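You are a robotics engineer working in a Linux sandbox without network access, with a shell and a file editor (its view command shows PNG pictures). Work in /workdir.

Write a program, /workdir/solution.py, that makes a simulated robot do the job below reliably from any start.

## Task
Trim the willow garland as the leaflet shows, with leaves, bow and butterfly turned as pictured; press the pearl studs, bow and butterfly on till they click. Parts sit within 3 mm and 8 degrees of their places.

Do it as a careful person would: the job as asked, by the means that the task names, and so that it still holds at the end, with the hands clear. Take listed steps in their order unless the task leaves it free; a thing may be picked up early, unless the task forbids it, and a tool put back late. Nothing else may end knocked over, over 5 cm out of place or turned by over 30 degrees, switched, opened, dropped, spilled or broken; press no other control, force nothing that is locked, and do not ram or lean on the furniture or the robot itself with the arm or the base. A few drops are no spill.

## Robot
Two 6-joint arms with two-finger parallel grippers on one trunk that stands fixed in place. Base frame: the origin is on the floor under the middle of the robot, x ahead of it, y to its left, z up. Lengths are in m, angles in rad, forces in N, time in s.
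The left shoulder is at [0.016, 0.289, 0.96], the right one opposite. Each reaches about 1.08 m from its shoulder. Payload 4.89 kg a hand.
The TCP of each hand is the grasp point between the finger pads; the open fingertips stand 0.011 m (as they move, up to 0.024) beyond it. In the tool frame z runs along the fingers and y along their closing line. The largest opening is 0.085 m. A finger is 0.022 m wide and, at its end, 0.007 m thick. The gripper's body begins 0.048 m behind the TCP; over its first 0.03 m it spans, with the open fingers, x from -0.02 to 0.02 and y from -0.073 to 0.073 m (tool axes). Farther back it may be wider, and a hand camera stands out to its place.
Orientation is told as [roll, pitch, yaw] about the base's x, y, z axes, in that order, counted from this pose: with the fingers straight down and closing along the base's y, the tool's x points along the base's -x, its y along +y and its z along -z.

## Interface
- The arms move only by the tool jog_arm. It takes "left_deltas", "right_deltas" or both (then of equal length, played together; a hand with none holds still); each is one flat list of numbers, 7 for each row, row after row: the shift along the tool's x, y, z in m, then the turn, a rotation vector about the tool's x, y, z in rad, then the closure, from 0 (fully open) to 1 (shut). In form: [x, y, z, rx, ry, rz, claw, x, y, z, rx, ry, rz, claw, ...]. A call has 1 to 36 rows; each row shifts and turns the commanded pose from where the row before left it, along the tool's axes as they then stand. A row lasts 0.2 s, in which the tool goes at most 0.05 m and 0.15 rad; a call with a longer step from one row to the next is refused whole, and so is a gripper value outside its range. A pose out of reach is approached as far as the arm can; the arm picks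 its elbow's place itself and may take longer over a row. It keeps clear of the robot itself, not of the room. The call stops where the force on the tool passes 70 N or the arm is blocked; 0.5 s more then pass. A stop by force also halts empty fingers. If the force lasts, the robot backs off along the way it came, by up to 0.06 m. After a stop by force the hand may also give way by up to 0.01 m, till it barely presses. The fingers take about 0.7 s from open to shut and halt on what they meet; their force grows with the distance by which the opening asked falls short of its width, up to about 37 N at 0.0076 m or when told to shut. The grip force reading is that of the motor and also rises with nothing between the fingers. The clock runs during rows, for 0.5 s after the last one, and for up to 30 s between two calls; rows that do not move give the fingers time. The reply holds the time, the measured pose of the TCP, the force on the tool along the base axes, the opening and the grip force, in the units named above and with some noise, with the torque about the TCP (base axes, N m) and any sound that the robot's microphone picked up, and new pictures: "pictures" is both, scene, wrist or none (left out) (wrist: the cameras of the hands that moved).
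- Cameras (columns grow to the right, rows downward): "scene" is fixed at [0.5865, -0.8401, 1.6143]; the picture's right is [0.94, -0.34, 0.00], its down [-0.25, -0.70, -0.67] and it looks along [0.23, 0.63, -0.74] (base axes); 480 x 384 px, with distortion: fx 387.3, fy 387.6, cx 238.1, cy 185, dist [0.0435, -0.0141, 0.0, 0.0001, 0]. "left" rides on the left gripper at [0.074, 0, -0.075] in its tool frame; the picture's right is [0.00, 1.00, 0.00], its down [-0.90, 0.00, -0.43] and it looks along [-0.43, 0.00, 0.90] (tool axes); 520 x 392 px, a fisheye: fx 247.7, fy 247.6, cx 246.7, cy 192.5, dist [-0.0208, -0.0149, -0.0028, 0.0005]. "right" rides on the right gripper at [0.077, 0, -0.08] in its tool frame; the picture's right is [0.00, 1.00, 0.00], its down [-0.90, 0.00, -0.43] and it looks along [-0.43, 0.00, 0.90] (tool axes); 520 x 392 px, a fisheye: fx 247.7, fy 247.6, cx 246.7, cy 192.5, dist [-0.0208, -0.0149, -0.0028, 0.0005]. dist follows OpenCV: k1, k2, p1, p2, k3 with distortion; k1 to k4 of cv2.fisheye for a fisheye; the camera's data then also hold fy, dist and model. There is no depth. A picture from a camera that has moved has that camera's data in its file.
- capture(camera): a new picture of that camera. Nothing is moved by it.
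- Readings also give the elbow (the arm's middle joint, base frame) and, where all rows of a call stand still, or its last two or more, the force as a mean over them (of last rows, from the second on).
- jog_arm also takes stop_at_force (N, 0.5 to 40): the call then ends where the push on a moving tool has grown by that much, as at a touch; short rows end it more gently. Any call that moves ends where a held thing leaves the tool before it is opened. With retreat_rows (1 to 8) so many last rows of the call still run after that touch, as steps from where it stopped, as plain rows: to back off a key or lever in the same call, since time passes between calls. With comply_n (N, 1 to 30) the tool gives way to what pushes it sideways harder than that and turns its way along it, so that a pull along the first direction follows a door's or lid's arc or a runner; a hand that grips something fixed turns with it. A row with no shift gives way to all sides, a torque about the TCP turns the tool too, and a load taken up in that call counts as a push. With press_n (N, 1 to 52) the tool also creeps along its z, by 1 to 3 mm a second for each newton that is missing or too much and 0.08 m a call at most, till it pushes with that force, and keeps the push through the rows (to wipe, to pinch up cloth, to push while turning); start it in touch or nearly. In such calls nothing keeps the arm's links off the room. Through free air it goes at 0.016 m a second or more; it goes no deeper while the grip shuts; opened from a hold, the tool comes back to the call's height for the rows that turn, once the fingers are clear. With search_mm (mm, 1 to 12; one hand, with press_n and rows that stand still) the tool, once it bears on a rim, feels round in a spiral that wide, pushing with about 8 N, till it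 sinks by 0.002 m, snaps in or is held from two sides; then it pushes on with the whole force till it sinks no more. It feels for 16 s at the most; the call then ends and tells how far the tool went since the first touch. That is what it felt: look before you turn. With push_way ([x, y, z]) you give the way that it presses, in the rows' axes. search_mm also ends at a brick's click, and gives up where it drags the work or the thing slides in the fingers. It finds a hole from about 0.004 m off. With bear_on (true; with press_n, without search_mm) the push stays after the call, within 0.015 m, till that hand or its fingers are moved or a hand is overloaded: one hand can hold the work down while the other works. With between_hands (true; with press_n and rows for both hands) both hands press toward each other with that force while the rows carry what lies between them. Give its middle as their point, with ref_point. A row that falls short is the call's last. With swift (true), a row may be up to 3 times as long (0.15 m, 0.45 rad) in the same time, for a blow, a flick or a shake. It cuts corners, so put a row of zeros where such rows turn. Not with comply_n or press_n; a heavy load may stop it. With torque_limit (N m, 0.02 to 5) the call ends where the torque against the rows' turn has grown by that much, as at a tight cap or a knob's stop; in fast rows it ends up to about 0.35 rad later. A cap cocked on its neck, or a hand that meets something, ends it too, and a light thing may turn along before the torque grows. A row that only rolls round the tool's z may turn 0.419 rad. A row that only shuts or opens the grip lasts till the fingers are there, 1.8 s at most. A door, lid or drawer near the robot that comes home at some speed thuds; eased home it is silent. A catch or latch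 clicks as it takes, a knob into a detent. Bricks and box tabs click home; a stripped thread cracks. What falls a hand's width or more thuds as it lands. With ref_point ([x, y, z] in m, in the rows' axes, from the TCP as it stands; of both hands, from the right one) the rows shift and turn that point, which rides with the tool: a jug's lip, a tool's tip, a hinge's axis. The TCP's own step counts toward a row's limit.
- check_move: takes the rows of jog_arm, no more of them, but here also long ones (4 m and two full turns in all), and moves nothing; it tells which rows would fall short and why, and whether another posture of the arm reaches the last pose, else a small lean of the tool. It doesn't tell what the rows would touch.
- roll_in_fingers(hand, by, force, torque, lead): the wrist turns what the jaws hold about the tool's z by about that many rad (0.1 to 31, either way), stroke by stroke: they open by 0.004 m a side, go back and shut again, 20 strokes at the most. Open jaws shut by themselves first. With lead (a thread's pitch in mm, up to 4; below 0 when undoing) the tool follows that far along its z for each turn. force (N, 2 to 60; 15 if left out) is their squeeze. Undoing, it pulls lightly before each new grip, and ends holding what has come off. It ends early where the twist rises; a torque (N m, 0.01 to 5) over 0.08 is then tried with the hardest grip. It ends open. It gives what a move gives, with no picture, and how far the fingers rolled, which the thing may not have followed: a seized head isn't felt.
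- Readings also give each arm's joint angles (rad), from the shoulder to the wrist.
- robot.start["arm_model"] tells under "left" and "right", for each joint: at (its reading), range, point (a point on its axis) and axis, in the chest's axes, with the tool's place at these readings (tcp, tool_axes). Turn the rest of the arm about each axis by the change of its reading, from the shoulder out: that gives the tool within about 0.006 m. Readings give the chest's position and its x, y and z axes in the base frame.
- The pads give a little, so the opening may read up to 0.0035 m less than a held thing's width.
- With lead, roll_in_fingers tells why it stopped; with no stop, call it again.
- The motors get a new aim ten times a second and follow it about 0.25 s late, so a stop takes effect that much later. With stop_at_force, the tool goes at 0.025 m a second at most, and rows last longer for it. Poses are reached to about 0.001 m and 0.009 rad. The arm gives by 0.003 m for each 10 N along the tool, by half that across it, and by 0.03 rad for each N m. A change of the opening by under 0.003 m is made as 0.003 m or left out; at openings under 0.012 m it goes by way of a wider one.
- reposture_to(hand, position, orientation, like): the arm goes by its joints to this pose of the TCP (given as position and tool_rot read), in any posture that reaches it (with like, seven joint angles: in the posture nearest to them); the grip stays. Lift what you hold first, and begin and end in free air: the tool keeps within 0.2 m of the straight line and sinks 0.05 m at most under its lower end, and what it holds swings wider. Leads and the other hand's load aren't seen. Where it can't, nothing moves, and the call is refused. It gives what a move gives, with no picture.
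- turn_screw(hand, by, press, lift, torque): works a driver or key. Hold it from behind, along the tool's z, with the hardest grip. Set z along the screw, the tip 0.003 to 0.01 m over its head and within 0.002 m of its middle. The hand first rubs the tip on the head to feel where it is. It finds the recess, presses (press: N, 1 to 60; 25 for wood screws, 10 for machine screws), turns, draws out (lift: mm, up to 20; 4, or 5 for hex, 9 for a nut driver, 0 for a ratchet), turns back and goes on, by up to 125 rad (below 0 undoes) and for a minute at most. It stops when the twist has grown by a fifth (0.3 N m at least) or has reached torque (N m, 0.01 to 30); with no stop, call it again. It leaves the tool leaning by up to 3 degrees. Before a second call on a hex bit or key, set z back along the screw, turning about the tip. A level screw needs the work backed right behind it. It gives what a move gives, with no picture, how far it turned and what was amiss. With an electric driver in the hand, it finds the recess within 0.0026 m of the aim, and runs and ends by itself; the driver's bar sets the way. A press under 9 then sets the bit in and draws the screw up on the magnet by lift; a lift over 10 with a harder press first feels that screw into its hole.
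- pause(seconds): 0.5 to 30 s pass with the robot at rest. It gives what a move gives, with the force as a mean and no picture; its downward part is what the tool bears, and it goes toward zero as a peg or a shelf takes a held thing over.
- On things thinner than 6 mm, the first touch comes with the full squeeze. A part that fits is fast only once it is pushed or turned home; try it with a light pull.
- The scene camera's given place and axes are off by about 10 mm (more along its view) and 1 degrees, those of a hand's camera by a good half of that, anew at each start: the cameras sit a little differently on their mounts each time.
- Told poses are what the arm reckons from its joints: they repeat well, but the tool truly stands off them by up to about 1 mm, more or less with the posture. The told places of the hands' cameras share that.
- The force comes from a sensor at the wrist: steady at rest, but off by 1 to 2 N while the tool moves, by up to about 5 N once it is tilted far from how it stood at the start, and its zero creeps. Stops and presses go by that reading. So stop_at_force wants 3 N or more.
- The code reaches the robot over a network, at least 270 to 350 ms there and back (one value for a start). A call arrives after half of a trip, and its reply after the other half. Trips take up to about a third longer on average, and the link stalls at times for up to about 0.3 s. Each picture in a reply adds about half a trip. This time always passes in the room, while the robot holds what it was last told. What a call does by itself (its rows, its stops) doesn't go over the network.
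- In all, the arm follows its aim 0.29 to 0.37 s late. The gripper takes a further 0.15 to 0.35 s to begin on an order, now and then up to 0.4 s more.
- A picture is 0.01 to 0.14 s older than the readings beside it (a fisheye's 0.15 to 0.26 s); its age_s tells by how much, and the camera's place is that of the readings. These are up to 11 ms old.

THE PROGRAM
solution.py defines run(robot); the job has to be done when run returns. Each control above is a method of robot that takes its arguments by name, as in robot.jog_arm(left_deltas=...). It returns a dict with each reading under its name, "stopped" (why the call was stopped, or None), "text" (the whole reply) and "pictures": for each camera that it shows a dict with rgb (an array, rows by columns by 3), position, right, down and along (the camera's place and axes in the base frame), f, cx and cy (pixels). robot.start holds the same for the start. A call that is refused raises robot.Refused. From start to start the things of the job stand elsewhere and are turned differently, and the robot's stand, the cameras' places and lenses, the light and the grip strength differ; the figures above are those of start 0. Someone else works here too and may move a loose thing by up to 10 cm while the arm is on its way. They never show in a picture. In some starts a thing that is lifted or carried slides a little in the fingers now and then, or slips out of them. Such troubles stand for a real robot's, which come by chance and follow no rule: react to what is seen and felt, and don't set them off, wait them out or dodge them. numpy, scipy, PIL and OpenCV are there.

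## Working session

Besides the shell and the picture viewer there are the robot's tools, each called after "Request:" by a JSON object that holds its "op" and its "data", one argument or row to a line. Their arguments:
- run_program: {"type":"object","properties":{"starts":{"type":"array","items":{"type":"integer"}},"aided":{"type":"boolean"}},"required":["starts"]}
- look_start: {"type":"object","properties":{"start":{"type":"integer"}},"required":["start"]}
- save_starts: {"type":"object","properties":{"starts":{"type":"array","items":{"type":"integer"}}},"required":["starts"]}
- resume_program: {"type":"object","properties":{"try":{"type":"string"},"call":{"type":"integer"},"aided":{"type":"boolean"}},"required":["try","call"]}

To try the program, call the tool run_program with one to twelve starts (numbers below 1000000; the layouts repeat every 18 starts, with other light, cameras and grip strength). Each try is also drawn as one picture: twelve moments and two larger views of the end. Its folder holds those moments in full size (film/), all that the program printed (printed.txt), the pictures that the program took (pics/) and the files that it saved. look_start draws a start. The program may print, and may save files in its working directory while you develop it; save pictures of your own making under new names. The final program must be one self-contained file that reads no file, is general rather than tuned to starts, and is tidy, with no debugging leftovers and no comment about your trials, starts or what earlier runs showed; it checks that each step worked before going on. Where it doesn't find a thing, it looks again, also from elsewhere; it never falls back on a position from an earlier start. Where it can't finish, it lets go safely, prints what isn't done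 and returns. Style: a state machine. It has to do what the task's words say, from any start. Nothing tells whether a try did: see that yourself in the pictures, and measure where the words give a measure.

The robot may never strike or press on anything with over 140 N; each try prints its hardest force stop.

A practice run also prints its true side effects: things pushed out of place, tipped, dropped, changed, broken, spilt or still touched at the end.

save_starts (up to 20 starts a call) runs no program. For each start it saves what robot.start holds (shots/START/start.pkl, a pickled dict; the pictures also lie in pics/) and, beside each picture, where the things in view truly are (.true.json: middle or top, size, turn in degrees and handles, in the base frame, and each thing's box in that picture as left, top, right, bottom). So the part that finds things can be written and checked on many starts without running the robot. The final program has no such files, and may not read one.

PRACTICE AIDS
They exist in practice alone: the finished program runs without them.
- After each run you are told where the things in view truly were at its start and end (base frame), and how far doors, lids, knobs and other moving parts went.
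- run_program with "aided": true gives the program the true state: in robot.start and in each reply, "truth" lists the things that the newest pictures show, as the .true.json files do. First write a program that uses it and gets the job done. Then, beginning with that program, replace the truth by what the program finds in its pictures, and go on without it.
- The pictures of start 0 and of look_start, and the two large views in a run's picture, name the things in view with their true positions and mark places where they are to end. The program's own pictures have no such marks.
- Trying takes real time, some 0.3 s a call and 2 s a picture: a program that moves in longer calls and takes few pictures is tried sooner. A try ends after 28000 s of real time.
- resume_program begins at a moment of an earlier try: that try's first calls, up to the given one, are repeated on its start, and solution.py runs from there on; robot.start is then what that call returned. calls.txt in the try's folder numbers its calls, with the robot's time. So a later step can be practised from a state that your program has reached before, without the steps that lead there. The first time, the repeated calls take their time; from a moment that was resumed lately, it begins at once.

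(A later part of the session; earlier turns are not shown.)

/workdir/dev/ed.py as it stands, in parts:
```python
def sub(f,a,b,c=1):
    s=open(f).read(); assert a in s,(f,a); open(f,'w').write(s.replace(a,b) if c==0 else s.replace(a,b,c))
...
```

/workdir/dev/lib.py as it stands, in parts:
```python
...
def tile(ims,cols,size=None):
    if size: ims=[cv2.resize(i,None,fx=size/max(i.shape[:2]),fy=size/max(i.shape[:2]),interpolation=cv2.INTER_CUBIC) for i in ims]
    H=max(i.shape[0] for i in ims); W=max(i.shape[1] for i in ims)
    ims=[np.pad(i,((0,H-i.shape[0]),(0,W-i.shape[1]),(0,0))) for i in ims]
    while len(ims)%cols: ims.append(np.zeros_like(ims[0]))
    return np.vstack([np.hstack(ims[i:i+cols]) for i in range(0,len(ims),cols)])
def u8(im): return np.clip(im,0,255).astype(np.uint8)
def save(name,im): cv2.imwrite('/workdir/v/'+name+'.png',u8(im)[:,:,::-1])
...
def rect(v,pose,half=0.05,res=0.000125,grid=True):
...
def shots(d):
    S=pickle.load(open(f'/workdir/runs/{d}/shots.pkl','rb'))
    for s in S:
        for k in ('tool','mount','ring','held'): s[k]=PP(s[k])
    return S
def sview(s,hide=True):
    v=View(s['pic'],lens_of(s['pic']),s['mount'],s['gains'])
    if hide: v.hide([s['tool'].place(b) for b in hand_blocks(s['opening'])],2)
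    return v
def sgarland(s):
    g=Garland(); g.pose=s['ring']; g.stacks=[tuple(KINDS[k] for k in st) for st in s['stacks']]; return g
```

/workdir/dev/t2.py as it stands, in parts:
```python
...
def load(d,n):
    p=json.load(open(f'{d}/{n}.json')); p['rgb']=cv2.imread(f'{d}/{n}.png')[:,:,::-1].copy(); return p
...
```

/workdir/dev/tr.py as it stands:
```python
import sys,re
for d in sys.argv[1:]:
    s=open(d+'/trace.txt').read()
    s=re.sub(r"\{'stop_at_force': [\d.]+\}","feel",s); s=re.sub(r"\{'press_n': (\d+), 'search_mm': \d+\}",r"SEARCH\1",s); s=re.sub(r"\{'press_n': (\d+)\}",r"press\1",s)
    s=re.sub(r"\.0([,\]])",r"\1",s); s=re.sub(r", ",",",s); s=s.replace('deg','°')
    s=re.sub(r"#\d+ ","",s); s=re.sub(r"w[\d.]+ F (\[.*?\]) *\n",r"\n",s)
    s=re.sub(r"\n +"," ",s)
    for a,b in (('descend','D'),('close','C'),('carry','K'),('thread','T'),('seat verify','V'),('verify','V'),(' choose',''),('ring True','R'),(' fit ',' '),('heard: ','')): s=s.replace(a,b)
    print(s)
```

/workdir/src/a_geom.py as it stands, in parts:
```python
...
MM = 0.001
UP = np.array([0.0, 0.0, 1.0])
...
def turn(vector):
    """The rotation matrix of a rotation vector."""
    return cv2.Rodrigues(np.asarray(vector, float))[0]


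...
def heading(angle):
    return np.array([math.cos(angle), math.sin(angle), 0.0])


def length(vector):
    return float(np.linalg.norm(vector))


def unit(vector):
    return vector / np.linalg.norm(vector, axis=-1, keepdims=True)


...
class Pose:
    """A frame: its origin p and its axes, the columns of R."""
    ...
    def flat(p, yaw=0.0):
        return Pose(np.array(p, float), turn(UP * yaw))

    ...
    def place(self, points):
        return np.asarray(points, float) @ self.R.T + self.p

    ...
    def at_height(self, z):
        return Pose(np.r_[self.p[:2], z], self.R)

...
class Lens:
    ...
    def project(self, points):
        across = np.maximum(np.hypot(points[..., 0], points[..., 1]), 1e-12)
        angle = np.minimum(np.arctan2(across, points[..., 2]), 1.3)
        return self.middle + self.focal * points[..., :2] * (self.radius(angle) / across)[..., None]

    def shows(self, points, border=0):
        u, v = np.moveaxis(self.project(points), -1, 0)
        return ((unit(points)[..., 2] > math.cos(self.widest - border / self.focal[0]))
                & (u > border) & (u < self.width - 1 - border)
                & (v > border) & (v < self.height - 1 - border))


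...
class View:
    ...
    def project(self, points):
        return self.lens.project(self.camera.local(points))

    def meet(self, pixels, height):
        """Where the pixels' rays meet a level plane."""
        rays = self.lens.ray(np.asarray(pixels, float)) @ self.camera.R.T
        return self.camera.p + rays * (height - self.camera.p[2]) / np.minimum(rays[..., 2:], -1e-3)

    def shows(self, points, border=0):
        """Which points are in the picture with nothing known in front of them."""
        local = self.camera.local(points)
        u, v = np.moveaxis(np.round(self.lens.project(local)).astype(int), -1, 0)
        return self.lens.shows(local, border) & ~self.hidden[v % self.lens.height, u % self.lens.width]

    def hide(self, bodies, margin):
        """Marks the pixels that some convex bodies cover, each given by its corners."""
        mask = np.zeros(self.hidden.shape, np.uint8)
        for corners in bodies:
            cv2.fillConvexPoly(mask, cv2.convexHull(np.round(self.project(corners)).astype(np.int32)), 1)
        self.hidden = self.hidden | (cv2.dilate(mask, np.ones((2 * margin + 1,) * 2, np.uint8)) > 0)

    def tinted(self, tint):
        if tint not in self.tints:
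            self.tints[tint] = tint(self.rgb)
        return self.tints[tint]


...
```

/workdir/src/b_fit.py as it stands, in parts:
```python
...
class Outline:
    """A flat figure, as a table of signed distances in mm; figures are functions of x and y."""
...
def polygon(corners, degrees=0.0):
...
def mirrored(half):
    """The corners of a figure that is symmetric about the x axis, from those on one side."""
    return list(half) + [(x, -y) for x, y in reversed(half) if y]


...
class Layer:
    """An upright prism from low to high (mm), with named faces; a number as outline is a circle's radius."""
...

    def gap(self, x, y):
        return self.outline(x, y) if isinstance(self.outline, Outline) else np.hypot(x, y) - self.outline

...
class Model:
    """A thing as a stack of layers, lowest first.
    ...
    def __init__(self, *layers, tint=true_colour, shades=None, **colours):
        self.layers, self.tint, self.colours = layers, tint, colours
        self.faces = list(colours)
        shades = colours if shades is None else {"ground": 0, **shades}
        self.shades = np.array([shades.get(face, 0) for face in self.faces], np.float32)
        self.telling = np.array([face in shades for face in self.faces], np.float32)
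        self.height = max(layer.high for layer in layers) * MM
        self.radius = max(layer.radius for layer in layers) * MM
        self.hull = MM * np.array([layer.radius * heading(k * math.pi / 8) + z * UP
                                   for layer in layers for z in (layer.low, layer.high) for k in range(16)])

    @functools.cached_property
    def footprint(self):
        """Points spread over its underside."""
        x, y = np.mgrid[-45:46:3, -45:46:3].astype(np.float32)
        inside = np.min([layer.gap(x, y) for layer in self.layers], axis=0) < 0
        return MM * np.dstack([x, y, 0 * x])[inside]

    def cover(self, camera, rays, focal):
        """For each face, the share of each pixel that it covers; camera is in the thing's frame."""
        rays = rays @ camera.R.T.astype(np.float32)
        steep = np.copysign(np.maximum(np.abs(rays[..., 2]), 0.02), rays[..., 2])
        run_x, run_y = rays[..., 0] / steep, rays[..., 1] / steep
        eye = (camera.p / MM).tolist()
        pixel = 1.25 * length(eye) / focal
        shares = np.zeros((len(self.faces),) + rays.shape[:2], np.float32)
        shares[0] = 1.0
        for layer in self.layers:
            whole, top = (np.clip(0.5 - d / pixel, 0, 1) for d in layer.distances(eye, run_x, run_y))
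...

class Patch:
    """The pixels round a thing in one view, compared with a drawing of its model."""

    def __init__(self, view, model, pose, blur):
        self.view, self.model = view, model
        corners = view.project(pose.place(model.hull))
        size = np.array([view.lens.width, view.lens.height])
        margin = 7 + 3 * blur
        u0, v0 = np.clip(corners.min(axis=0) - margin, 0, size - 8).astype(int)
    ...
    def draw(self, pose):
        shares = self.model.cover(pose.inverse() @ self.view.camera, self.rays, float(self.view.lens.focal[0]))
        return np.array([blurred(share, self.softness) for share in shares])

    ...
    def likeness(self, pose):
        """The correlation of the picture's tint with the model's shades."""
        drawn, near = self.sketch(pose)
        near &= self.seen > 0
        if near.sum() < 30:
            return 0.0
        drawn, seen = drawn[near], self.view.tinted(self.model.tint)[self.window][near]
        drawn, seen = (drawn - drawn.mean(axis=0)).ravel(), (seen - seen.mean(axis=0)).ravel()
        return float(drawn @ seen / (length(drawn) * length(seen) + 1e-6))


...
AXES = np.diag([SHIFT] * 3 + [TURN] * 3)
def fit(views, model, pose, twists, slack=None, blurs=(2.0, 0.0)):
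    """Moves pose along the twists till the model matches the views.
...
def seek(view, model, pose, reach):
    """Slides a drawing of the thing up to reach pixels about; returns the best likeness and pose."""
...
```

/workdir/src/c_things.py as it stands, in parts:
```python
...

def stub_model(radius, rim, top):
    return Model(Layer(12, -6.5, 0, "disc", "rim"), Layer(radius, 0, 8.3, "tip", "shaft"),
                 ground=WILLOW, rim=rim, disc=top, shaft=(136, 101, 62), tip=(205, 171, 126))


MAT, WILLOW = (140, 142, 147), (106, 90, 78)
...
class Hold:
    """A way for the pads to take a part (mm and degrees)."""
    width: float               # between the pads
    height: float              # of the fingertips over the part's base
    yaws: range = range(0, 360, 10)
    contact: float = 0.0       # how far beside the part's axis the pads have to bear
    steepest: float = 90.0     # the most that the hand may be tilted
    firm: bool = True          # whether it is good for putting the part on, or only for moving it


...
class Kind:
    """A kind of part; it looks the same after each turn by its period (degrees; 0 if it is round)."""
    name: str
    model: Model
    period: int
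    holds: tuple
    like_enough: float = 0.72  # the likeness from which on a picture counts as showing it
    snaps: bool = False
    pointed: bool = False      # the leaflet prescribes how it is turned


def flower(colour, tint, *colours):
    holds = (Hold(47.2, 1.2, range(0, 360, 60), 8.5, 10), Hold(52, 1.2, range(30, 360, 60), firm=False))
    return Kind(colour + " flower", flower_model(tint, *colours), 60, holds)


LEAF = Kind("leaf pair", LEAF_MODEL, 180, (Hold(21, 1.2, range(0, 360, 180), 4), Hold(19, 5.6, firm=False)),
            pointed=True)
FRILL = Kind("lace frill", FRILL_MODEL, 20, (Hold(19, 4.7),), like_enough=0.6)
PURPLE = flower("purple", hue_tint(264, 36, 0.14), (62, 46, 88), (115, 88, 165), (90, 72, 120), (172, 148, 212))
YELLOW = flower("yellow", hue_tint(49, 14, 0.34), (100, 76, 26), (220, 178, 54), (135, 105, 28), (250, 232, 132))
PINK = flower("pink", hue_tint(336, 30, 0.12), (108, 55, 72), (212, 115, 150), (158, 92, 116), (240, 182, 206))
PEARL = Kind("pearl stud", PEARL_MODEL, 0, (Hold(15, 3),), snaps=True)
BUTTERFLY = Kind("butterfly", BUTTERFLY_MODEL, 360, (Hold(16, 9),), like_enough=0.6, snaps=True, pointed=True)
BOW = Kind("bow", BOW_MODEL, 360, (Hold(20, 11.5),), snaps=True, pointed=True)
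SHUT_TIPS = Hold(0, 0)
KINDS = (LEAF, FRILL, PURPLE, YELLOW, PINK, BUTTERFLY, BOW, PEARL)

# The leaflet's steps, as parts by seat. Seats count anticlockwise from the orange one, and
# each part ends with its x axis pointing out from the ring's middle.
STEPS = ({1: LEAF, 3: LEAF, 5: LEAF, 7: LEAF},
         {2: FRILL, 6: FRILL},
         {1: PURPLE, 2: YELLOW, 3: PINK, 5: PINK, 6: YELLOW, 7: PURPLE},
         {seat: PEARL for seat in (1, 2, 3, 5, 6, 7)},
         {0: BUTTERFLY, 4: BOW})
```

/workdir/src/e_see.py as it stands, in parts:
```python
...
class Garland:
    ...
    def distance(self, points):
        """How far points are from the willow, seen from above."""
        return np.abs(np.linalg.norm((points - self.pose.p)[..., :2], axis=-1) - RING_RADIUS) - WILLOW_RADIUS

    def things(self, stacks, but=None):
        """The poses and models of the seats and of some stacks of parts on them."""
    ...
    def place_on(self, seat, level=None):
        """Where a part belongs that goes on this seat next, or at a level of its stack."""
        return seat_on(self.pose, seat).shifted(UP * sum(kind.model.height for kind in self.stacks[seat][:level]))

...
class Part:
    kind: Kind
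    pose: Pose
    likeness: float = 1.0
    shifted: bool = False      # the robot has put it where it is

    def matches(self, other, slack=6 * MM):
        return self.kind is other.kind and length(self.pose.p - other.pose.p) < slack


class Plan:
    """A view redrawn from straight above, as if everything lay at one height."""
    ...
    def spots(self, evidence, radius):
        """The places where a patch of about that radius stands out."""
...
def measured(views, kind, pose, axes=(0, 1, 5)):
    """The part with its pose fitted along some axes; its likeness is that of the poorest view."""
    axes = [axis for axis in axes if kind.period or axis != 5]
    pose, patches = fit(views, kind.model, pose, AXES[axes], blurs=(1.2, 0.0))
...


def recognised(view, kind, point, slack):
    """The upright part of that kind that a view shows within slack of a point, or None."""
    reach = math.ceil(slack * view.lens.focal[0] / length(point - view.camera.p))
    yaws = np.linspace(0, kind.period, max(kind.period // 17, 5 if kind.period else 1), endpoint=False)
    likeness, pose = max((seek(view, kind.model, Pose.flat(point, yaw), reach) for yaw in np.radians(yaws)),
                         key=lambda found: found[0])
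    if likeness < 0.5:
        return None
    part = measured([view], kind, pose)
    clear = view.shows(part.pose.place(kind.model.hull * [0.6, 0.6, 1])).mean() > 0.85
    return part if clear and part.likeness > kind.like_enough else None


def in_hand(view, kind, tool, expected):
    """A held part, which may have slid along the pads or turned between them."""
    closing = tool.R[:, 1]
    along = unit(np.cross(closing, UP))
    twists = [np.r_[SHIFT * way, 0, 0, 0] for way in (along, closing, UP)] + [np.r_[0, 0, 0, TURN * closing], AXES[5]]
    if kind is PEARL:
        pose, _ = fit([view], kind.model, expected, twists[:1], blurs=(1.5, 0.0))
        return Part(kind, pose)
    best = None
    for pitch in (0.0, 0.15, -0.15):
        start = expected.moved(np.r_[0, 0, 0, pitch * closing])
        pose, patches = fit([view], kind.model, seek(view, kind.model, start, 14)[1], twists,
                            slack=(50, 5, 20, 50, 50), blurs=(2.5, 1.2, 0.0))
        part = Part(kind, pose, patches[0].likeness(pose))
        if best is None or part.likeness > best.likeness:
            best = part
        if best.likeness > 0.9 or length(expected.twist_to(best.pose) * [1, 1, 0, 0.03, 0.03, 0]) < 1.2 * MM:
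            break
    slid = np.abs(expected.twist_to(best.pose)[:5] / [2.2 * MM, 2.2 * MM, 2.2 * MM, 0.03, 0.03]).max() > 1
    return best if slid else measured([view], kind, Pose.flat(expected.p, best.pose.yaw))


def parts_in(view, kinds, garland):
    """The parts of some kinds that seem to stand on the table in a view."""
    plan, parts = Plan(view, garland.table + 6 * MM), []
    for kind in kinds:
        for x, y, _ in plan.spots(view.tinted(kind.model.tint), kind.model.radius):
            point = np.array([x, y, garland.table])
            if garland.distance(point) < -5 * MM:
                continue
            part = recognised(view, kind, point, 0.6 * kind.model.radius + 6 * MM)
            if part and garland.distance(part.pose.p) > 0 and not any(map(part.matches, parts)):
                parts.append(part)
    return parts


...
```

```bash
cd /workdir; for n in 36 37 39 40 41 42 44 46; do python dev/tr.py runs/010_start$n | grep -E 'butterfly|bow' | grep '^==' | sed -e 's/.*C K//' -e 's/w[0-9.]* F //g' | cut -c1-380 | sed "s/^/$n /"; done
```

```text
36  s108 hand 0.97 x0.2 z0.0 p-0.2 y0.0 s108 R 4 (-0.2,-0.5) -0.1° T feel h2.8 (0.5,-0.1)  seat press5 h1.1 (0.8,-0.2)  press16 h0.8 (1,-0.4)  press25 h0.0 (0.9,-0.1) [-4,4,25]  snap V s109 R 3 (0.8,0.6) 0.4° s109 0.92 (-0.2,-0.0) -0.4°
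36  s112 hand 0.59 x-0.0 z0.0 p0.2 y-0.4 s112 R 5 (-1.3,0.1) -0.2° T feel h3.3 (0,-0.4)  seat press5 h1.3 (-0,-0.3)  press16 h1.1 (0.6,-0.0)  press25 h-0.6 (0.3,0.2) [-7,-1,24]  snap V s113 R 4 (0.5,0.0) -0.2° s113 0.61 (0.2,0.1) 0.5° finish
37 == 728s right butterfly (1039.4,-306.1) seat None yaw 170 tilt -20 spin -110 cost 1.6 s119 0.93 (-0,0.5) 0.3° D feel z34.8  s120 0.93 (-0.1,-0.0) -0.1° C set_down feel h-0.1 (0.4,0.1) [2,-1,0] touch
37  s123 hand 0.89 x0.2 z0.0 p0.0 y-0.2 s123 R 5 (0,-0.0) 0.1° T feel h8.2 (0.6,-0.5) [0,-0,0] touch press8 h8.2 (0.7,-0.4)  SEARCH8 h1.2 (1.6,-0.4) [1,-0,2] sank straighten s124 hand 0.68 x-0.1 z0.0 p0.4 y-0.4 seat press5 h1.1 (1.2,-0.4)  press16 h0.9 (1.4,-0.3)  press25 h-0.9 (1,-0.2) [-7,-3,24]  snap V s125 R 3 (1.6,0.6) -0.2° s125 0.69 (0.3,-0.2) -0.4°
37  s128 hand 0.96 x0.3 z0.0 p-0.5 y-0.1 s128 R 5 (-0.8,-0.6) 0.1° T feel h8.2 (-0,0.8) [1,-1,1] touch press8 h0.9 (0.8,0.4)  seat press5 h1.0 (0.7,0.6)  press16 h0.8 (0.8,0.5)  press25 h-0.4 (0.3,0.3) [-5,1,24]  snap V s129 R 4 (0.2,-0.2) -0.0° s129 0.93 (-0.6,0.3) 0.8° finish
39  s101 hand 0.96 x0.2 z0.0 p0.1 y-0.2 s101 R 5 (0.1,-0.2) -0.1° T feel h7.4 (-0.1,-0.6) [0,1,0] touch press8 h0.6 (0.1,0.0)  seat press5 h0.7 (-0.3,-0.2)  press16 h0.6 (0.1,-0.3)  press25 h-0.5 (-0,-0.4) [-4,6,24]  snap V s102 R 4 (-0.2,0.3) 0.1° s102 0.92 (-0.2,-0.4) -0.9°
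39  s105 hand 0.78 x0.4 z0.0 p-0.2 y-0.0 s105 R 5 (-0,0.2) 0.4° T feel h8.0 (0.2,0.2) [-1,-1,-0] touch press8 h7.7 (0.4,-0.1)  SEARCH8 h0.9 (0.3,0.3) [-1,-0,0] sank straighten s106 hand 0.57 x-0.1 z0.0 p0.7 y0.7 seat press5 h0.7 (0.3,-0.1)  press16 h0.5 (0.5,0.2)  press25 h-2.0 (0.7,0.1) [-7,-3,22]  snap V s107 R 3 (0.3,-0.0) 0.5° s107 0.70 (-0,-0.3) 0.8° finish
40  s107 hand 0.83 x-0.1 z0.0 p-0.0 y0.1 s107 R 5 (0.2,-0.3) -0.2° T feel h3.3 (0.1,-0.4)  seat press5 h0.8 (0.3,-0.5)  press16 h0.5 (0.6,-0.3)  press25 h-1.0 (0.4,0.0) [-5,-3,23]  snap V s108 R 5 (0.3,0.2) 0.1° s108 0.70 (-0.3,0.4) -0.0°
40  s111 hand 0.95 x0.0 z0.0 p-0.1 y0.2 s111 R 5 (0,-0.3) -0.0° T feel h3.0 (0.4,-0.5)  seat press5 h1.4 (0.8,-0.8)  press16 h1.3 (0.9,-0.7)  press25 h0.1 (0.5,-0.5) [-6,5,24]  snap V s112 R 5 (-0.2,-0.3) 0.1° s112 0.92 (-0.5,0.1) -0.6° finish
41 == 712s right butterfly (1052.2,-333.8) seat None yaw 10 tilt -28 spin 270 cost 0.5 s103 0.92 (-1,0.4) -4.8° D feel z35.7  s104 0.91 (-0.1,0.1) 0.1° C set_down feel h-0.0 (0.3,-0.2) [-0,-0,-0] touch
41  s107 hand 0.87 x-0.0 z0.0 p0.4 y0.1 s107 R 4 (-0.1,-0.4) -0.3° T feel h3.5 (-0.4,0.0)  seat press5 h1.6 (-0.1,0.3)  press16 h1.4 (0.1,0.3)  press25 h-0.0 (0.1,0.2) [-6,-2,22]  snap V s108 R 3 (0.9,-0.1) 0.4° s108 0.68 (0.7,0.3) 1.2°
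41  s111 hand 0.96 x0.3 z0.0 p0.0 y0.4 s111 R 5 (-0.1,-0.1) -0.1° T feel h3.3 (0.3,0.5)  seat press5 h1.2 (0.1,0.5)  press16 h1.0 (0.5,0.2)  press25 h-0.2 (0.4,0.4) [-3,3,22]  snap V s112 R 4 (0.8,-0.2) -0.1° s112 0.93 (-0.5,-0.2) -0.1° finish
42  s101 hand 0.96 x-0.0 z0.0 p-0.0 y-0.1 s101 R 4 (-0.7,-0.2) -0.1° T feel h3.1 (0.1,0.2)  seat press5 h1.1 (0.3,0.0)  press16 h0.9 (0.5,-0.3)  press25 h-0.1 (0.7,0.3) [-4,3,23]  snap V s102 ring False 2 (0,0.0) 0.0° s102 0.92 (-0.3,-0.2) -0.2°
42  s105 hand 0.89 x-0.1 z0.0 p0.3 y-0.1 s105 R 3 (0.2,0.2) 0.4° T feel h3.4 (-0.2,-0.3)  seat press5 h0.5 (-0.2,-0.1)  press16 h0.4 (0.1,0.2)  press25 h-0.7 (0.2,0.3) [-7,-3,24]  snap V s106 R 3 (0.2,-0.1) -0.0° s106 0.76 (0.2,0.1) 0.3° finish
44  s101 hand 0.95 x-0.0 z0.0 p0.4 y0.3 s101 R 5 (-1.1,0.4) 0.0° T feel h3.8 (0.4,0.0)  seat press5 h1.2 (1,0.0)  press16 h0.9 (1.1,-0.1)  press25 h-0.4 (1,0.1) [-5,4,23]  snap V s102 R 5 (1.2,-0.0) 0.2° s102 0.91 (-0.4,-0.1) -1.2°
44  s105 hand 0.82 x-0.5 z0.0 p-0.1 y0.3 s105 R 5 (-0.2,-1.0) -0.3° T feel h8.2 (-0,0.6) [-1,0,0] touch press8 h8.0 (0.3,0.7)  SEARCH8 h0.9 (0.6,0.7)  straighten s106 hand 0.58 x-0.0 z0.0 p0.5 y1.9 s107 hand 0.21 x-12.3 z2.9 p14.4 y11.5 seat press5 h1.2 (0.4,0.8)  press16 h1.0 (0.5,0.9)  press25 h-1.1 (0.7,0.7) [-6,-2,24]  snap V s108 R 4 (1.3,-0.0) 0.4° s108 0.67 (0.6,-0.1) -0.4°
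46  s101 hand 0.68 x-0.2 z0.1 p-2.0 y0.5 s101 R 4 (0.5,-0.2) 0.0° T feel h3.7 (-0.2,0.2)  seat press5 h2.2 (0.2,0.2)  press16 h1.4 (0.4,-0.0)  press25 h-0.0 (0.5,0.0) [-5,-3,22]  snap V s102 R 4 (0.6,0.0) -0.1° s102 0.71 (0.3,0.0) 0.7°
46  s105 hand 0.94 x-1.5 z2.8 p0.5 y-0.6 s105 R 4 (-0.4,-0.3) -0.1° T feel h4.5 (0.1,0.3)  seat press5 h4.1 (0.5,0.3)  press16 h3.8 (0.8,0.4)  press25 h2.8 (0.2,0.6) [-5,3,22]  snap V s106 R 4 (-0.6,-0.7) 0.2° s106 0.90 (-0.2,0.0) -0.6° finish
```

```bash
cd /workdir; python - <<'E'
exec(open('/workdir/dev/lib.py').read())
S=shots('010_start43')
for i in (95,96,97,98): print(i,S[i]['state'],S[i]['opening'],S[i]['t'],S[i]['tool'].p)
import glob
gaps=[];rg=[];pts=[]
for f in sorted(glob.glob('dev/parts_*.pkl')):
    P=[(KINDS[k],p) for k,p,R,l in pickle.load(open(f,'rb')) if l>0.8]
    g=[length(a[1]-b[1])-a[0].model.radius-b[0].model.radius for a,b in itertools.combinations(P,2)]
    gaps.append(min(g)); pts+=[p for k,p in P]
print(np.round(gaps,3)); pts=np.array(pts); print(pts.min(0),pts.max(0))
im=np.zeros((700,1300,3),np.uint8)
for p in pts: cv2.circle(im,(int(650-p[1]*1000),int(1200-p[0]*1000)),4,(255,255,255),-1)
save('a',cv2.resize(im,None,fx=0.5,fy=0.5,interpolation=cv2.INTER_AREA))
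R=pickle.load(open('shots/0/start.pkl','rb'))['arm_model']['right']
print(R['range'],R['at'])
E
grep -n "" runs/010_start43/calls.txt | sed -n '236,246p' | cut -c1-200
```

```text
95 approach 0.0269 700.6 [0.601 0.36  0.858]
96 descend 0.0269 706.5 [0.601 0.36  0.767]
97 carry 0.0111 712.6 [0.8   0.073 0.856]
98 search_near 0.0853 716.4 [0.797 0.    0.938]
[ 0.009  0.016  0.026  0.006  0.008 -0.013  0.011  0.008  0.005  0.     0.008  0.019]
[ 0.556 -0.563  0.739] [1.083 0.444 0.741]
[[-2.96706, 2.96706], [-1.65806, 1.95477], [0.0, 0.0], [0.03491, 2.86234], [-1.15192, 4.76475], [-2.96706, 2.96706], [-3.05433, 3.05433]] [-0.20106, -0.13055, 0.0, 1.96192, 1.8312, 1.56992, -0.19967]
236:236 672.0 s jog_arm
237:237 674.3 s jog_arm
238:238 677.2 s jog_arm
239:239 679.5 s jog_arm
240:240 681.5 s jog_arm
241:241 683.3 s jog_arm
242:242 685.4 s jog_arm
243:243 687.4 s jog_arm
244:244 689.5 s jog_arm
245:245 691.7 s jog_arm
246:246 694.5 s jog_arm
```

View /workdir/v/a.png

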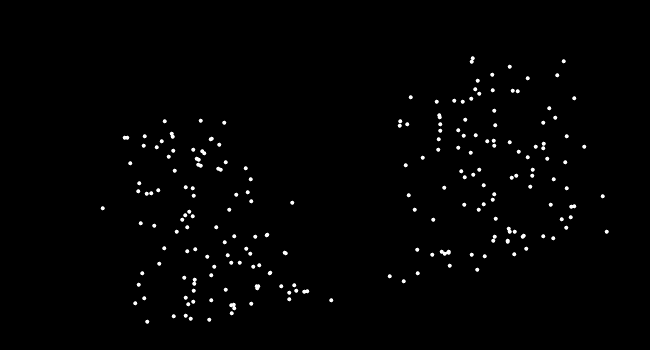

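```bash
cd /workdir; cp -r src dev/src_010; cat dev/ed.py; grep -ohE "h-?[0-9.]+ \([-0-9.,]+\) w[0-9.]+" runs/010_*/trace.txt | sed 's/.* w//' | sort -n | uniq -c | awk '{printf "%s:%s ",$2,$1}'
```

```text
def sub(f,a,b,c=1):
    s=open(f).read(); assert a in s,(f,a); open(f,'w').write(s.replace(a,b) if c==0 else s.replace(a,b,c))
def cut(f,a,b,new):
    s=open(f).read(); i=s.index(a); j=s.index(b,i+1) if b else len(s); open(f,'w').write(s[:i]+new+s[j:])
0.0:2 14.3:13 14.4:19 14.5:21 14.7:99 14.8:74 14.9:22 15.0:16 15.5:15 15.6:7 15.7:6 15.9:4 16.0:8 17.6:4 18.4:6 18.5:4 18.7:2 18.9:2 19.0:1 19.4:5 19.5:14 19.6:3 19.7:14 19.9:2 20.0:15 20.3:6 20.4:3 20.5:5 20.7:7 20.8:22 20.9:8 47.2:26 47.3:36 47.5:10 47.6:3 47.7:4 51.8:1 51.9:1 52.0:1 52.1:1 
```

```bash
cd /workdir; python - <<'E'
exec(open('/workdir/dev/lib.py').read())
S=shots('010_start43'); ims=[]
for i in (98,99,100,101,102,103,104):
    v=sview(S[i]); P=Pose.flat([0.823,-0.003,0.74+0.0075]); ims.append(cv2.resize(rect(v,P,0.02,0.0002,False),(220,220)))
for i in (108,109,110,111):
    v=sview(S[i]); g=sgarland(S[i]); P=Pose.flat(g.place_on(2).p+[0.012,0,0.005]); ims.append(cv2.resize(rect(v,P,0.04,0.0002,False),(220,220)))
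save('a',tile(ims,6))
E
```

```text
(no output)
```

View /workdir/v/a.png

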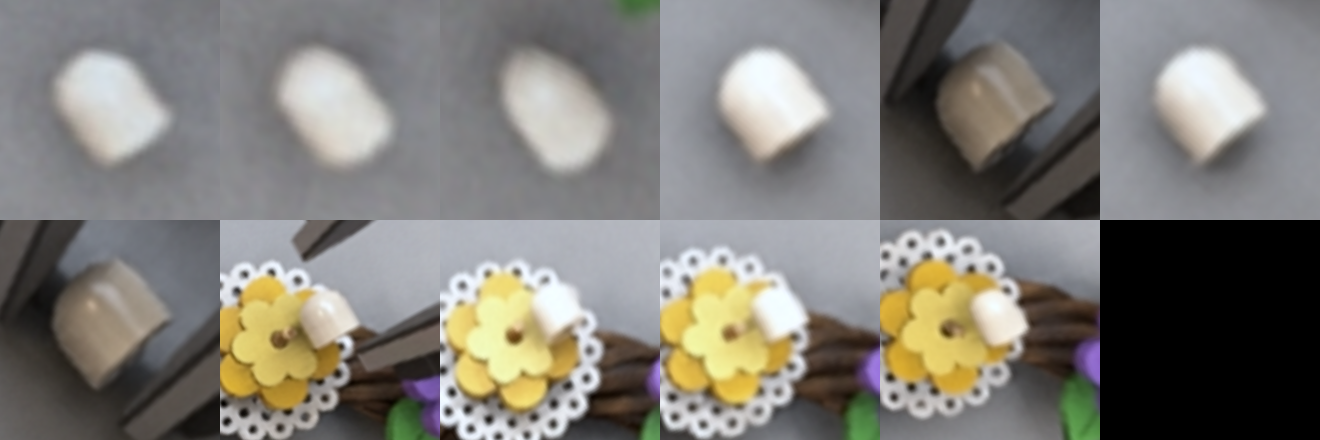

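```bash
cd /workdir; python - <<'E'
exec(open('dev/ed.py').read())
f='src/b_fit.py'
sub(f,'''        self.layers, self.tint, self.colours = layers, tint, colours
        self.faces = list(colours)
        shades = colours if shades is None else {"ground": 0, **shades}
''','''        self.layers, self.tint, self.colours, self.given_shades = layers, tint, colours, shades
        self.faces = list(colours)
        shades = colours if shades is None else {"ground": 0, **shades}
''')
sub(f,'''    @functools.cached_property
    def footprint(self):''','''    def upside_down(self):
        """The thing turned on its face; layers with no thickness count as holes right through it."""
        top = self.height / MM
        solids = [dataclasses.replace(layer, low=top - layer.high, high=top - layer.low)
                  for layer in reversed(self.layers) if layer.high > layer.low]
        holes = [dataclasses.replace(layer, low=top, high=top) for layer in self.layers if layer.high == layer.low]
        return Model(*solids, *holes, tint=self.tint, shades=self.given_shades, **self.colours)

    @functools.cached_property
    def footprint(self):''')
sub(f,'''        drawn, seen = drawn[near], self.view.tinted(self.model.tint)[self.window][near]
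        drawn, seen = (drawn - drawn.mean(axis=0)).ravel(), (seen - seen.mean(axis=0)).ravel()
        return float(drawn @ seen / (length(drawn) * length(seen) + 1e-6))
''','''        return correlation(drawn[near], self.view.tinted(self.model.tint)[self.window][near])

    def inner_likeness(self, pose):
        """The correlation of the picture's lightness with the model's, within its outline."""
        shares = self.draw(pose)
        inside = (shares[0] < 0.02) & (self.seen > 0)
        if inside.sum() < 30:
            return 0.0
        drawn = np.tensordot(shares, np.array(list(self.model.colours.values()), np.float32), (0, 0))
        return correlation(drawn[inside].sum(axis=1), self.rgb[inside].sum(axis=1))
''')
sub(f,'''class Patch:''','''def correlation(first, second):
    first, second = ((values - values.mean(axis=0)).ravel() for values in (first, second))
    return float(first @ second / (length(first) * length(second) + 1e-6))


class Patch:''')

f='src/c_things.py'
sub(f,'''def stub_model(''','''def lying_pearl_model():
    """A pearl stud on its side, with its dome towards x."""
    def cut(depth, tip):
        profile = [(-10, 7.45), (1.3, 7.45), (3.4, 6.95), (5.5, 5.2), (7.2, 2.6)]
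        half = [(x, math.sqrt(radius ** 2 - depth ** 2)) for x, radius in profile if radius > depth]
        return Outline(polygon(mirrored(half + [(tip, 0)])))

    return Model(Layer(cut(5.5, 5.2), 0.5, 4, "wall"), Layer(cut(1.5, 7.7), 4, 10.9, "dome", "wall"),
                 Layer(cut(5, 5.6), 10.9, 13.7, "dome"), Layer(cut(6.9, 3.5), 13.7, 14.9, "dome"),
                 tint=white_knobs, shades=dict(dome=1), ground=MAT, wall=(150, 145, 140), dome=(225, 220, 212))


def stub_model(''')
sub(f,'''    firm: bool = True          # whether it is good for putting the part on, or only for moving it''',
'''    firm: bool = True          # whether it is good for putting the part on or righting it, or only for moving it''')
sub(f,'''    pointed: bool = False      # the leaflet prescribes how it is turned
''','''    pointed: bool = False      # the leaflet prescribes how it is turned
    upright: object = None     # for a part that has fallen over: its kind when it stands
    topple: int = 0            # and the turn (degrees) after which it drops back on its base

    @property
    def shows_in_shade(self):
        return self.model.tint is not white_knobs
''')
sub(f,'''LEAF = Kind("leaf pair"''','''def upside_down(kind, hold):
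    return Kind("overturned " + kind.name, kind.model.upside_down(), kind.period, (hold,), upright=kind, topple=108)


LEAF = Kind("leaf pair"''')
sub(f,'''SHUT_TIPS = Hold(0, 0)
KINDS = (LEAF, FRILL, PURPLE, YELLOW, PINK, BUTTERFLY, BOW, PEARL)
''','''KINDS = (LEAF, FRILL, PURPLE, YELLOW, PINK, BUTTERFLY, BOW, PEARL)
FALLEN = (Kind("lying pearl stud", lying_pearl_model(), 360,
               (Hold(15, 1, (180,), 5), Hold(15, 1.5, (0, 180), firm=False), Hold(18, 2, (90, 270), firm=False)),
               upright=PEARL, topple=72),
          upside_down(LEAF, Hold(21, 1.2, (0, 180), 4)), upside_down(FRILL, Hold(76, 1.2, range(10, 360, 20))),
          *(upside_down(kind, Hold(52, 1.2, range(30, 360, 60))) for kind in (PURPLE, YELLOW, PINK)))
SHUT_TIPS = Hold(0, 0)
''')
sub(f,'yaws: range = range(0, 360, 10)','yaws: tuple = range(0, 360, 10)')

f='src/e_see.py'
sub(f,'''    shifted: bool = False      # the robot has put it where it is
''','''    shifted: bool = False      # the robot has put it where it is
    views: list = None         # for a stray, which does not stand upright on the table: the views of it
''')
cut(f,'def recognised(','def in_hand(','''def yaws_of(kind):
    return np.radians(np.linspace(0, kind.period, max(kind.period // 10, 5) if kind.period else 1, endpoint=False))


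def pixel_reach(view, point, slack):
    return math.ceil(slack * view.lens.focal[0] / length(point - view.camera.p))


def recognised(view, kind, near, slack, least=None):
    """The upright part of that kind that a view shows within slack of a pose, turned anyhow; or None."""
    likeness, pose = max((seek(view, kind.model, Pose.flat(near.p, near.yaw + yaw), pixel_reach(view, near.p, slack))
                          for yaw in yaws_of(kind)), key=lambda found: found[0])
    if likeness < 0.45:
        return None
    part = measured([view], kind, pose)
    clear = view.shows(part.pose.place(kind.model.hull * [0.6, 0.6, 1])).mean() > 0.85
    return part if clear and part.likeness > (least or kind.like_enough) else None


''')
sub(f,'part = recognised(view, kind, point, 0.6','part = recognised(view, kind, Pose.flat(point), 0.6')
open(f,'a').write('''

# ---------------------------------------------------------------- strays

def hints(views, kind, garland, known):
    """Where the views agree that something other than the known things (pose, model) has a kind's tint."""
    model, heights = kind.model, garland.table + np.arange(6, 76, 4) * MM
    rays = []
    for view in views:
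        masked = copy.copy(view)
        masked.hide([pose.place(layer.corners) for pose, thing in known if thing is model for layer in thing.layers], 1)
        for spot in Plan(view, heights[0]).spots(view.tinted(model.tint) * ~masked.hidden, model.radius):
            rays.append((view, np.array([view.meet(view.project(spot), height) for height in heights])))
    crossings = []
    for (one, first), (other, second) in itertools.combinations(rays, 2):
        gaps = np.linalg.norm(first - second, axis=1)
        point = (first + second)[gaps.argmin()] / 2
        propped = point[2] < garland.table + 0.025 or garland.distance(point) < 0.035
        if one is not other and propped and gaps.min() < 2 * MM + 0.15 * model.radius:
            crossings.append(point)
    groups = [[other for other in crossings if length(other - point) < 4 * MM + 0.5 * model.radius] for point in crossings]
    points = []
    for group in sorted(groups, key=len, reverse=True):
        point = np.median(group, axis=0)
        if all(length((point - other)[:2]) > model.radius for other in points):
            points.append(point)
    return points


def best_lie(views, kind, middle, leans, axes):
    """The part fitted to some views, from the lean and yaw that suit them best; middle is about its middle."""
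    def rated(R):
        pose = Pose(middle - R[:, 2] * kind.model.height / 2, R)
        found = [seek(view, kind.model, pose, pixel_reach(view, middle, 0.3 * kind.model.radius + 3 * MM))
                 for view in views]
        return np.mean([likeness for likeness, _ in found]), Pose(np.median([pose.p for _, pose in found], axis=0), R)

    starts = sorted((rated(turn(lean) @ turn(UP * yaw)) for lean in leans for yaw in yaws_of(kind)),
                    key=lambda start: -start[0])
    parts = [Part(kind, starts[0][1], 0.0)]
    for likeness, pose in starts[:3]:
        if likeness > max(0.35, starts[0][0] - 0.08):
            pose, patches = fit(views, kind.model, pose, AXES[[axis for axis in axes if kind.period or axis != 5]],
                                blurs=(2.0, 1.0, 0.0))
            parts.append(Part(kind, pose, np.mean([patch.likeness(pose) for patch in patches])))
    return max(parts, key=lambda part: part.likeness)


def stray_at(views, kind, point, garland):
    """The part of a kind, upright or fallen, flat or leaning, that best explains what shows at a point; or None."""
    views = sorted((view for view in views if view.shows(point, 12)), key=lambda view: length(view.camera.p - point))[:4]
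    if len(views) < 2:
        return None
    level, leans = [np.zeros(3)], [lean * heading(k * math.pi / 3) for lean in (0.3, 0.65) for k in range(6)]
    parts = []
    for way in (kind, *(fallen for fallen in FALLEN if fallen.upright is kind)):
        flat = best_lie(views, way, np.r_[point[:2], garland.table + way.model.height / 2], level, (0, 1, 5))
        part = flat if flat.likeness > 0.93 else best_lie(views, way, point, level + leans, range(6))
        if part.likeness < flat.likeness + 0.04 or part.pose.lean < 0.06 and part.pose.p[2] < garland.table + 2 * MM:
            part = flat
        part.views = None if part is flat and way is kind else views
        parts.append(part)

    def merit(part):
        inner = [Patch(view, part.kind.model, part.pose, 0.0).inner_likeness(part.pose) for view in views]
        return part.likeness + (0.5 * np.mean(inner) if kind.shows_in_shade else 0.0)

    best = max(parts, key=merit)
    return best if best.likeness > kind.like_enough - 0.1 else None


def sought(views, kind, garland, parts, count):
    """Up to count parts of a kind, however they lie, that are neither on the ring nor among the known parts."""
    known = [*garland.things(garland.stacks), *((part.pose, part.kind.model) for part in parts)]
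    places, found = [pose.p for pose, model in known if model is kind.model], []
    for point in hints(views, kind, garland, known)[:8]:
        part = stray_at(views, kind, point, garland)
        if part and all(length(part.pose.p - place) > 9 * MM for place in places):
            found.append(part)
            places.append(part.pose.p)
        if sum(part.likeness > 0.85 for part in found) >= count:
            break
    return found
''')
f='src/b_fit.py'
sub(f,'''    def gap(self, x, y):''','''    @functools.cached_property
    def corners(self):
        """The corners (m) of a convex body that encloses it closely."""
        rim = self.radius * np.array([heading(k * math.pi / 8)[:2] for k in range(16)])
        if isinstance(self.outline, Outline):
            inside = np.argwhere(self.outline.table < Outline.STEP)[:, ::-1] * Outline.STEP - Outline.HALF
            rim = inside[np.argmax(inside @ rim.T, axis=0)]
        return MM * np.array([[x, y, z] for z in (self.low, self.high) for x, y in rim])

    def gap(self, x, y):''')
E
cat > dev/t23.py <<'E'
exec(open('/workdir/dev/lib.py').read())
def show(views,found,name='a'):
    ims=[]
    for p in found:
        for v in (p.views or views)[:4]:
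            pt=Patch(v,p.kind.model,p.pose,6); sh=pt.draw(p.pose); k=220/max(sh.shape[1:])
            im=cv2.resize(u8(v.rgb[pt.window]),None,fx=k,fy=k,interpolation=cv2.INTER_CUBIC).copy()
            pt.softness=0.5; m=cv2.resize(1-pt.draw(p.pose)[0],None,fx=k,fy=k,interpolation=cv2.INTER_CUBIC)>0.5
            cv2.drawContours(im,cv2.findContours(m.astype(np.uint8),cv2.RETR_LIST,cv2.CHAIN_APPROX_NONE)[0],-1,(255,0,0),1); ims.append(im)
    if ims: save(name,tile(ims,6))
def desc(p,g): return '%s %.2f %s z%.1f lean%.0f yaw%.0f %s'%(p.kind.name,p.likeness,np.round(p.pose.p[:2]*1000,1),1000*(p.pose.p[2]-g.table),math.degrees(p.pose.lean),math.degrees(p.pose.yaw),'stray' if p.views else 'flat')
if __name__=='__main__':
    allf=[]; S=None
    for a in sys.argv[1:]:
        if 'start' in a: S=shots(a); continue
        i,j=map(int,a.split('-')); V=[sview(s) for s in S[i:j+1]]; g=sgarland(S[j]); kind=(KINDS+FALLEN)[S[i]['task']['kind']]; kind=kind.upright or kind; t0=time.time()
        print(a,'hints',[np.round((p-[0,0,g.table])*1000).tolist() for p in hints(V,kind,g,list(g.things(g.stacks)))][:6])
        F=sought(V,kind,g,[],1)
        for p in F: print('  ',desc(p,g)); p.views=p.views or V
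        allf+=F; print('   %.0fs'%(time.time()-t0))
    show(V,allf)
E
python dev/t23.py 010_start43 98-100 109-111 010_start50 73-75 010_start36 51-53
```

```text
98-100 hints [[847.0, -7.0, 10.0], [1000.0, 80.0, 22.0], [822.0, -1.0, 14.0], [786.0, -146.0, 26.0], [837.0, -117.0, 54.0], [669.0, -110.0, 50.0]]
   lying pearl stud 0.96 [821.1   0.1] z0.0 lean0 yaw129 stray
   13s
109-111 hints [[810.0, -156.0, 42.0], [794.0, -154.0, 26.0], [784.0, -122.0, 34.0], [789.0, -129.0, 18.0], [839.0, -103.0, 34.0], [821.0, -89.0, 74.0]]
   46s
73-75 hints [[760.0, 218.0, 6.0], [780.0, 74.0, 46.0], [919.0, 246.0, 6.0], [688.0, -32.0, 42.0]]
   15s
51-53 hints [[952.0, -523.0, 6.0], [865.0, -350.0, 18.0], [819.0, -698.0, 18.0], [963.0, -293.0, 10.0], [963.0, -649.0, 6.0], [1086.0, -185.0, 6.0]]
   lace frill 0.80 [ 954.3 -526.4] z0.0 lean0 yaw-0 flat
   18s
```

View /workdir/v/a.png

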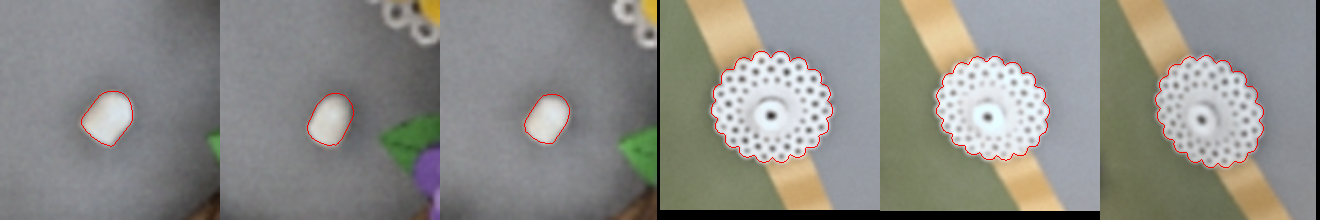

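```bash
cd /workdir; python - <<'E'
exec(open('dev/ed.py').read())
f='src/e_see.py'
cut(f,'    groups = [[other for other in crossings','def best_lie','''    points = []
    for point in sorted(crossings, key=lambda point: -promise(views, kind, point)):
        if all(length((point - other)[:2]) > model.radius for other in points):
            points.append(point)
    return points


def promise(views, kind, point):
    """How well the tint round a point fills a disc of the part's size, and no more, in the two best views."""
    rim = kind.model.radius * np.array([heading(k * math.pi / 12) for k in range(24)])
    fills = [0.0, 0.0]
    for view in views:
        points = point + np.multiply.outer([0.15, 0.35, 0.55, 0.75, 1.5], rim)
        if view.shows(points[:4]).all():
            u, v = np.moveaxis(view.project(points).astype(np.float32), -1, 0)
            tint = cv2.remap(view.tinted(kind.model.tint), u, v, cv2.INTER_LINEAR).clip(0, 1)
            fills.append(tint[:4].mean() - 0.5 * tint[4].mean())
    return sum(sorted(fills)[-3:])


''')
sub(f,"in the two best views","over the best views")
E
cat >> dev/t23.py <<'E'
E
python dev/t23.py 010_start43 98-100 109-111 010_start50 73-75; python - <<'E'
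__name__='x'
exec(open('/workdir/dev/t23.py').read())
S=shots('010_start50'); V=[sview(s) for s in S[73:76]]; g=sgarland(S[75]); print(g.place_on(2).p)
for z in (34,36,38,41):
    p=best_lie(V,FRILL,np.r_[g.place_on(2).p[:2],g.table+z*MM+0.005],[np.zeros(3)],range(6)); print(z,desc(p,g))
print([round(max(seek(v,FRILL.model,g.place_on(2)@Pose.flat([0,0,0],y),8)[0] for y in yaws_of(FRILL)),2) for v in V])
E
```

```text
98-100 hints [[822.0, -1.0, 14.0], [783.0, -119.0, 34.0], [782.0, 110.0, 46.0], [805.0, 87.0, 34.0], [791.0, 62.0, 54.0], [786.0, -146.0, 26.0]]
   lying pearl stud 0.95 [821.1   0.1] z0.0 lean0 yaw127 stray
   3s
109-111 hints [[789.0, 60.0, 46.0], [839.0, -103.0, 34.0], [791.0, -150.0, 34.0], [784.0, -122.0, 34.0], [787.0, -142.0, 42.0], [743.0, 57.0, 42.0]]
   48s
73-75 hints [[780.0, 74.0, 46.0], [919.0, 246.0, 6.0], [758.0, 214.0, 10.0], [688.0, -32.0, 42.0]]
   15s
[0.785 0.09  0.774]
34 lace frill 0.76 [785.6  89.5] z34.5 lean1 yaw10 flat
36 lace frill 0.76 [785.6  89.5] z34.5 lean1 yaw10 flat
38 lace frill 0.76 [785.6  89.5] z34.5 lean1 yaw10 flat
41 lace frill 0.76 [785.6  89.5] z34.5 lean1 yaw10 flat
[0.78, 0.65, 0.76]
```

```bash
cd /workdir; python - <<'E'
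exec(open('dev/ed.py').read())
f='src/e_see.py'
cut(f,'def best_lie(','def sought(','''def crossing(views, points, weights):
    """The point nearest to the lines from the views' cameras through some points."""
    normal, target = 1e-3 * np.eye(3), 1e-3 * np.mean(points, axis=0)
    for view, point, weight in zip(views, points, weights):
        sight = unit(point - view.camera.p)
        across = weight * (np.eye(3) - np.outer(sight, sight))
        normal, target = normal + across, target + across @ point
    return np.linalg.solve(normal, target)


def lies(views, kind, middle, leans, slack):
    """Poses that a part may have near a point, each with its likeness over the views; best first."""
    rated = []
    for lean, yaw in itertools.product(leans, yaws_of(kind)):
        R = turn(lean) @ turn(UP * yaw)
        pose = Pose(middle - R[:, 2] * kind.model.height / 2, R)
        found = [seek(view, kind.model, pose, pixel_reach(view, middle, slack)) for view in views]
        scores = np.clip([likeness for likeness, _ in found], 0, 1)
        rated.append((scores.mean(), Pose(crossing(views, [pose.p for _, pose in found], scores ** 4), R)))
    return sorted(rated, key=lambda entry: -entry[0])


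def best_fit(views, kind, starts, axes):
    """The part that fits the views best, from some start poses; its likeness is the mean over the views."""
    twists, parts = AXES[[axis for axis in axes if kind.period or axis != 5]], []
    for start in starts:
        pose, patches = fit(views, kind.model, start, twists, blurs=(2.0, 1.0, 0.0))
        parts.append(Part(kind, pose, np.mean([patch.likeness(pose) for patch in patches])))
    return max(parts, key=lambda part: part.likeness)


def lying_at(views, kind, point, table):
    """A part of a kind near a point, flat on the table or else propped up anyhow; or None."""
    level = lies(views, kind, point, [np.zeros(3)], 0.6 * kind.model.radius + 3 * MM)
    if level[0][0] < 0.35:
        return None
    part = best_fit(views, kind, [pose.at_height(table) for _, pose in level[:2]], (0, 1, 5))
    if part.likeness < 0.93:
        leans = [lean * heading(k * math.pi / 3) for lean in (0.3, 0.65) for k in range(6)]
        leaning = lies(views, kind, level[0][1].p + UP * kind.model.height / 2, leans, 4 * MM)
        propped = best_fit(views, kind, [pose for _, pose in level[:1] + leaning[:2]], range(6))
        if propped.likeness > part.likeness + 0.04 and (propped.pose.lean > 0.06 or propped.pose.p[2] > table + 2 * MM):
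            part, propped.views = propped, views
    if kind.upright:
        part.views = views
    return part


def stray_at(views, kind, point, table):
    """The part of a kind, upright or fallen, that best explains what the views show at a point; or None."""
    views = sorted((view for view in views if view.shows(point, 12)), key=lambda view: length(view.camera.p - point))[:4]
    ways = (kind, *(fallen for fallen in FALLEN if fallen.upright is kind)) if len(views) > 1 else ()

    def merit(part):
        inner = [Patch(view, part.kind.model, part.pose, 0.0).inner_likeness(part.pose) for view in views]
        return part.likeness + (0.5 * np.mean(inner) if kind.shows_in_shade else 0.0)

    best = max(filter(None, (lying_at(views, way, point, table) for way in ways)), key=merit, default=None)
    return best if best and best.likeness > kind.like_enough - 0.05 else None


''')
sub(f,'part = stray_at(views, kind, point, garland)','part = stray_at(views, kind, point, garland.table)')
sub(f,'known)[:8]:','known)[:count + 4]:')
sub(f,'part.likeness > 0.85 for part in found','part.likeness > kind.like_enough + 0.12 for part in found')
E
python dev/t23.py 010_start43 98-100 109-111 010_start50 73-75 010_start36 51-53 010_start41 56-58 010_start52 106-108 010_start37 42-44 | cut -c1-150
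```

```text
98-100 hints [[822.0, -1.0, 14.0], [783.0, -119.0, 34.0], [782.0, 110.0, 46.0], [805.0, 87.0, 34.0], [791.0, 62.0, 54.0], [786.0, -146.0, 26.0]]
   lying pearl stud 0.96 [821.1   0.1] z0.0 lean0 yaw128 stray
   3s
109-111 hints [[789.0, 60.0, 46.0], [839.0, -103.0, 34.0], [791.0, -150.0, 34.0], [784.0, -122.0, 34.0], [787.0, -142.0, 42.0], [743.0, 57.0, 42.0]]
   28s
73-75 hints [[780.0, 74.0, 46.0], [919.0, 246.0, 6.0], [758.0, 214.0, 10.0], [688.0, -32.0, 42.0]]
   lace frill 0.76 [785.6  89.5] z34.5 lean1 yaw10 stray
   11s
51-53 hints [[1086.0, -185.0, 6.0], [952.0, -526.0, 6.0], [963.0, -649.0, 6.0], [963.0, -293.0, 10.0], [866.0, -349.0, 6.0], [819.0, -698.0, 18.0]]
   lace frill 0.80 [ 954.3 -526.4] z0.0 lean0 yaw20 flat
   16s
56-58 hints [[847.0, -373.0, 6.0]]
   purple flower 0.93 [ 847.7 -372.6] z0.0 lean0 yaw18 flat
   2s
106-108 hints [[892.0, -8.0, 30.0], [890.0, -283.0, 6.0], [755.0, -132.0, 14.0]]
   butterfly 0.87 [ 888.3 -274.4] z0.0 lean0 yaw-9 flat
   15s
42-44 hints [[642.0, 299.0, 6.0], [627.0, 135.0, 6.0]]
   leaf pair 0.97 [642.6 299.1] z0.0 lean0 yaw91 flat
   9s
```

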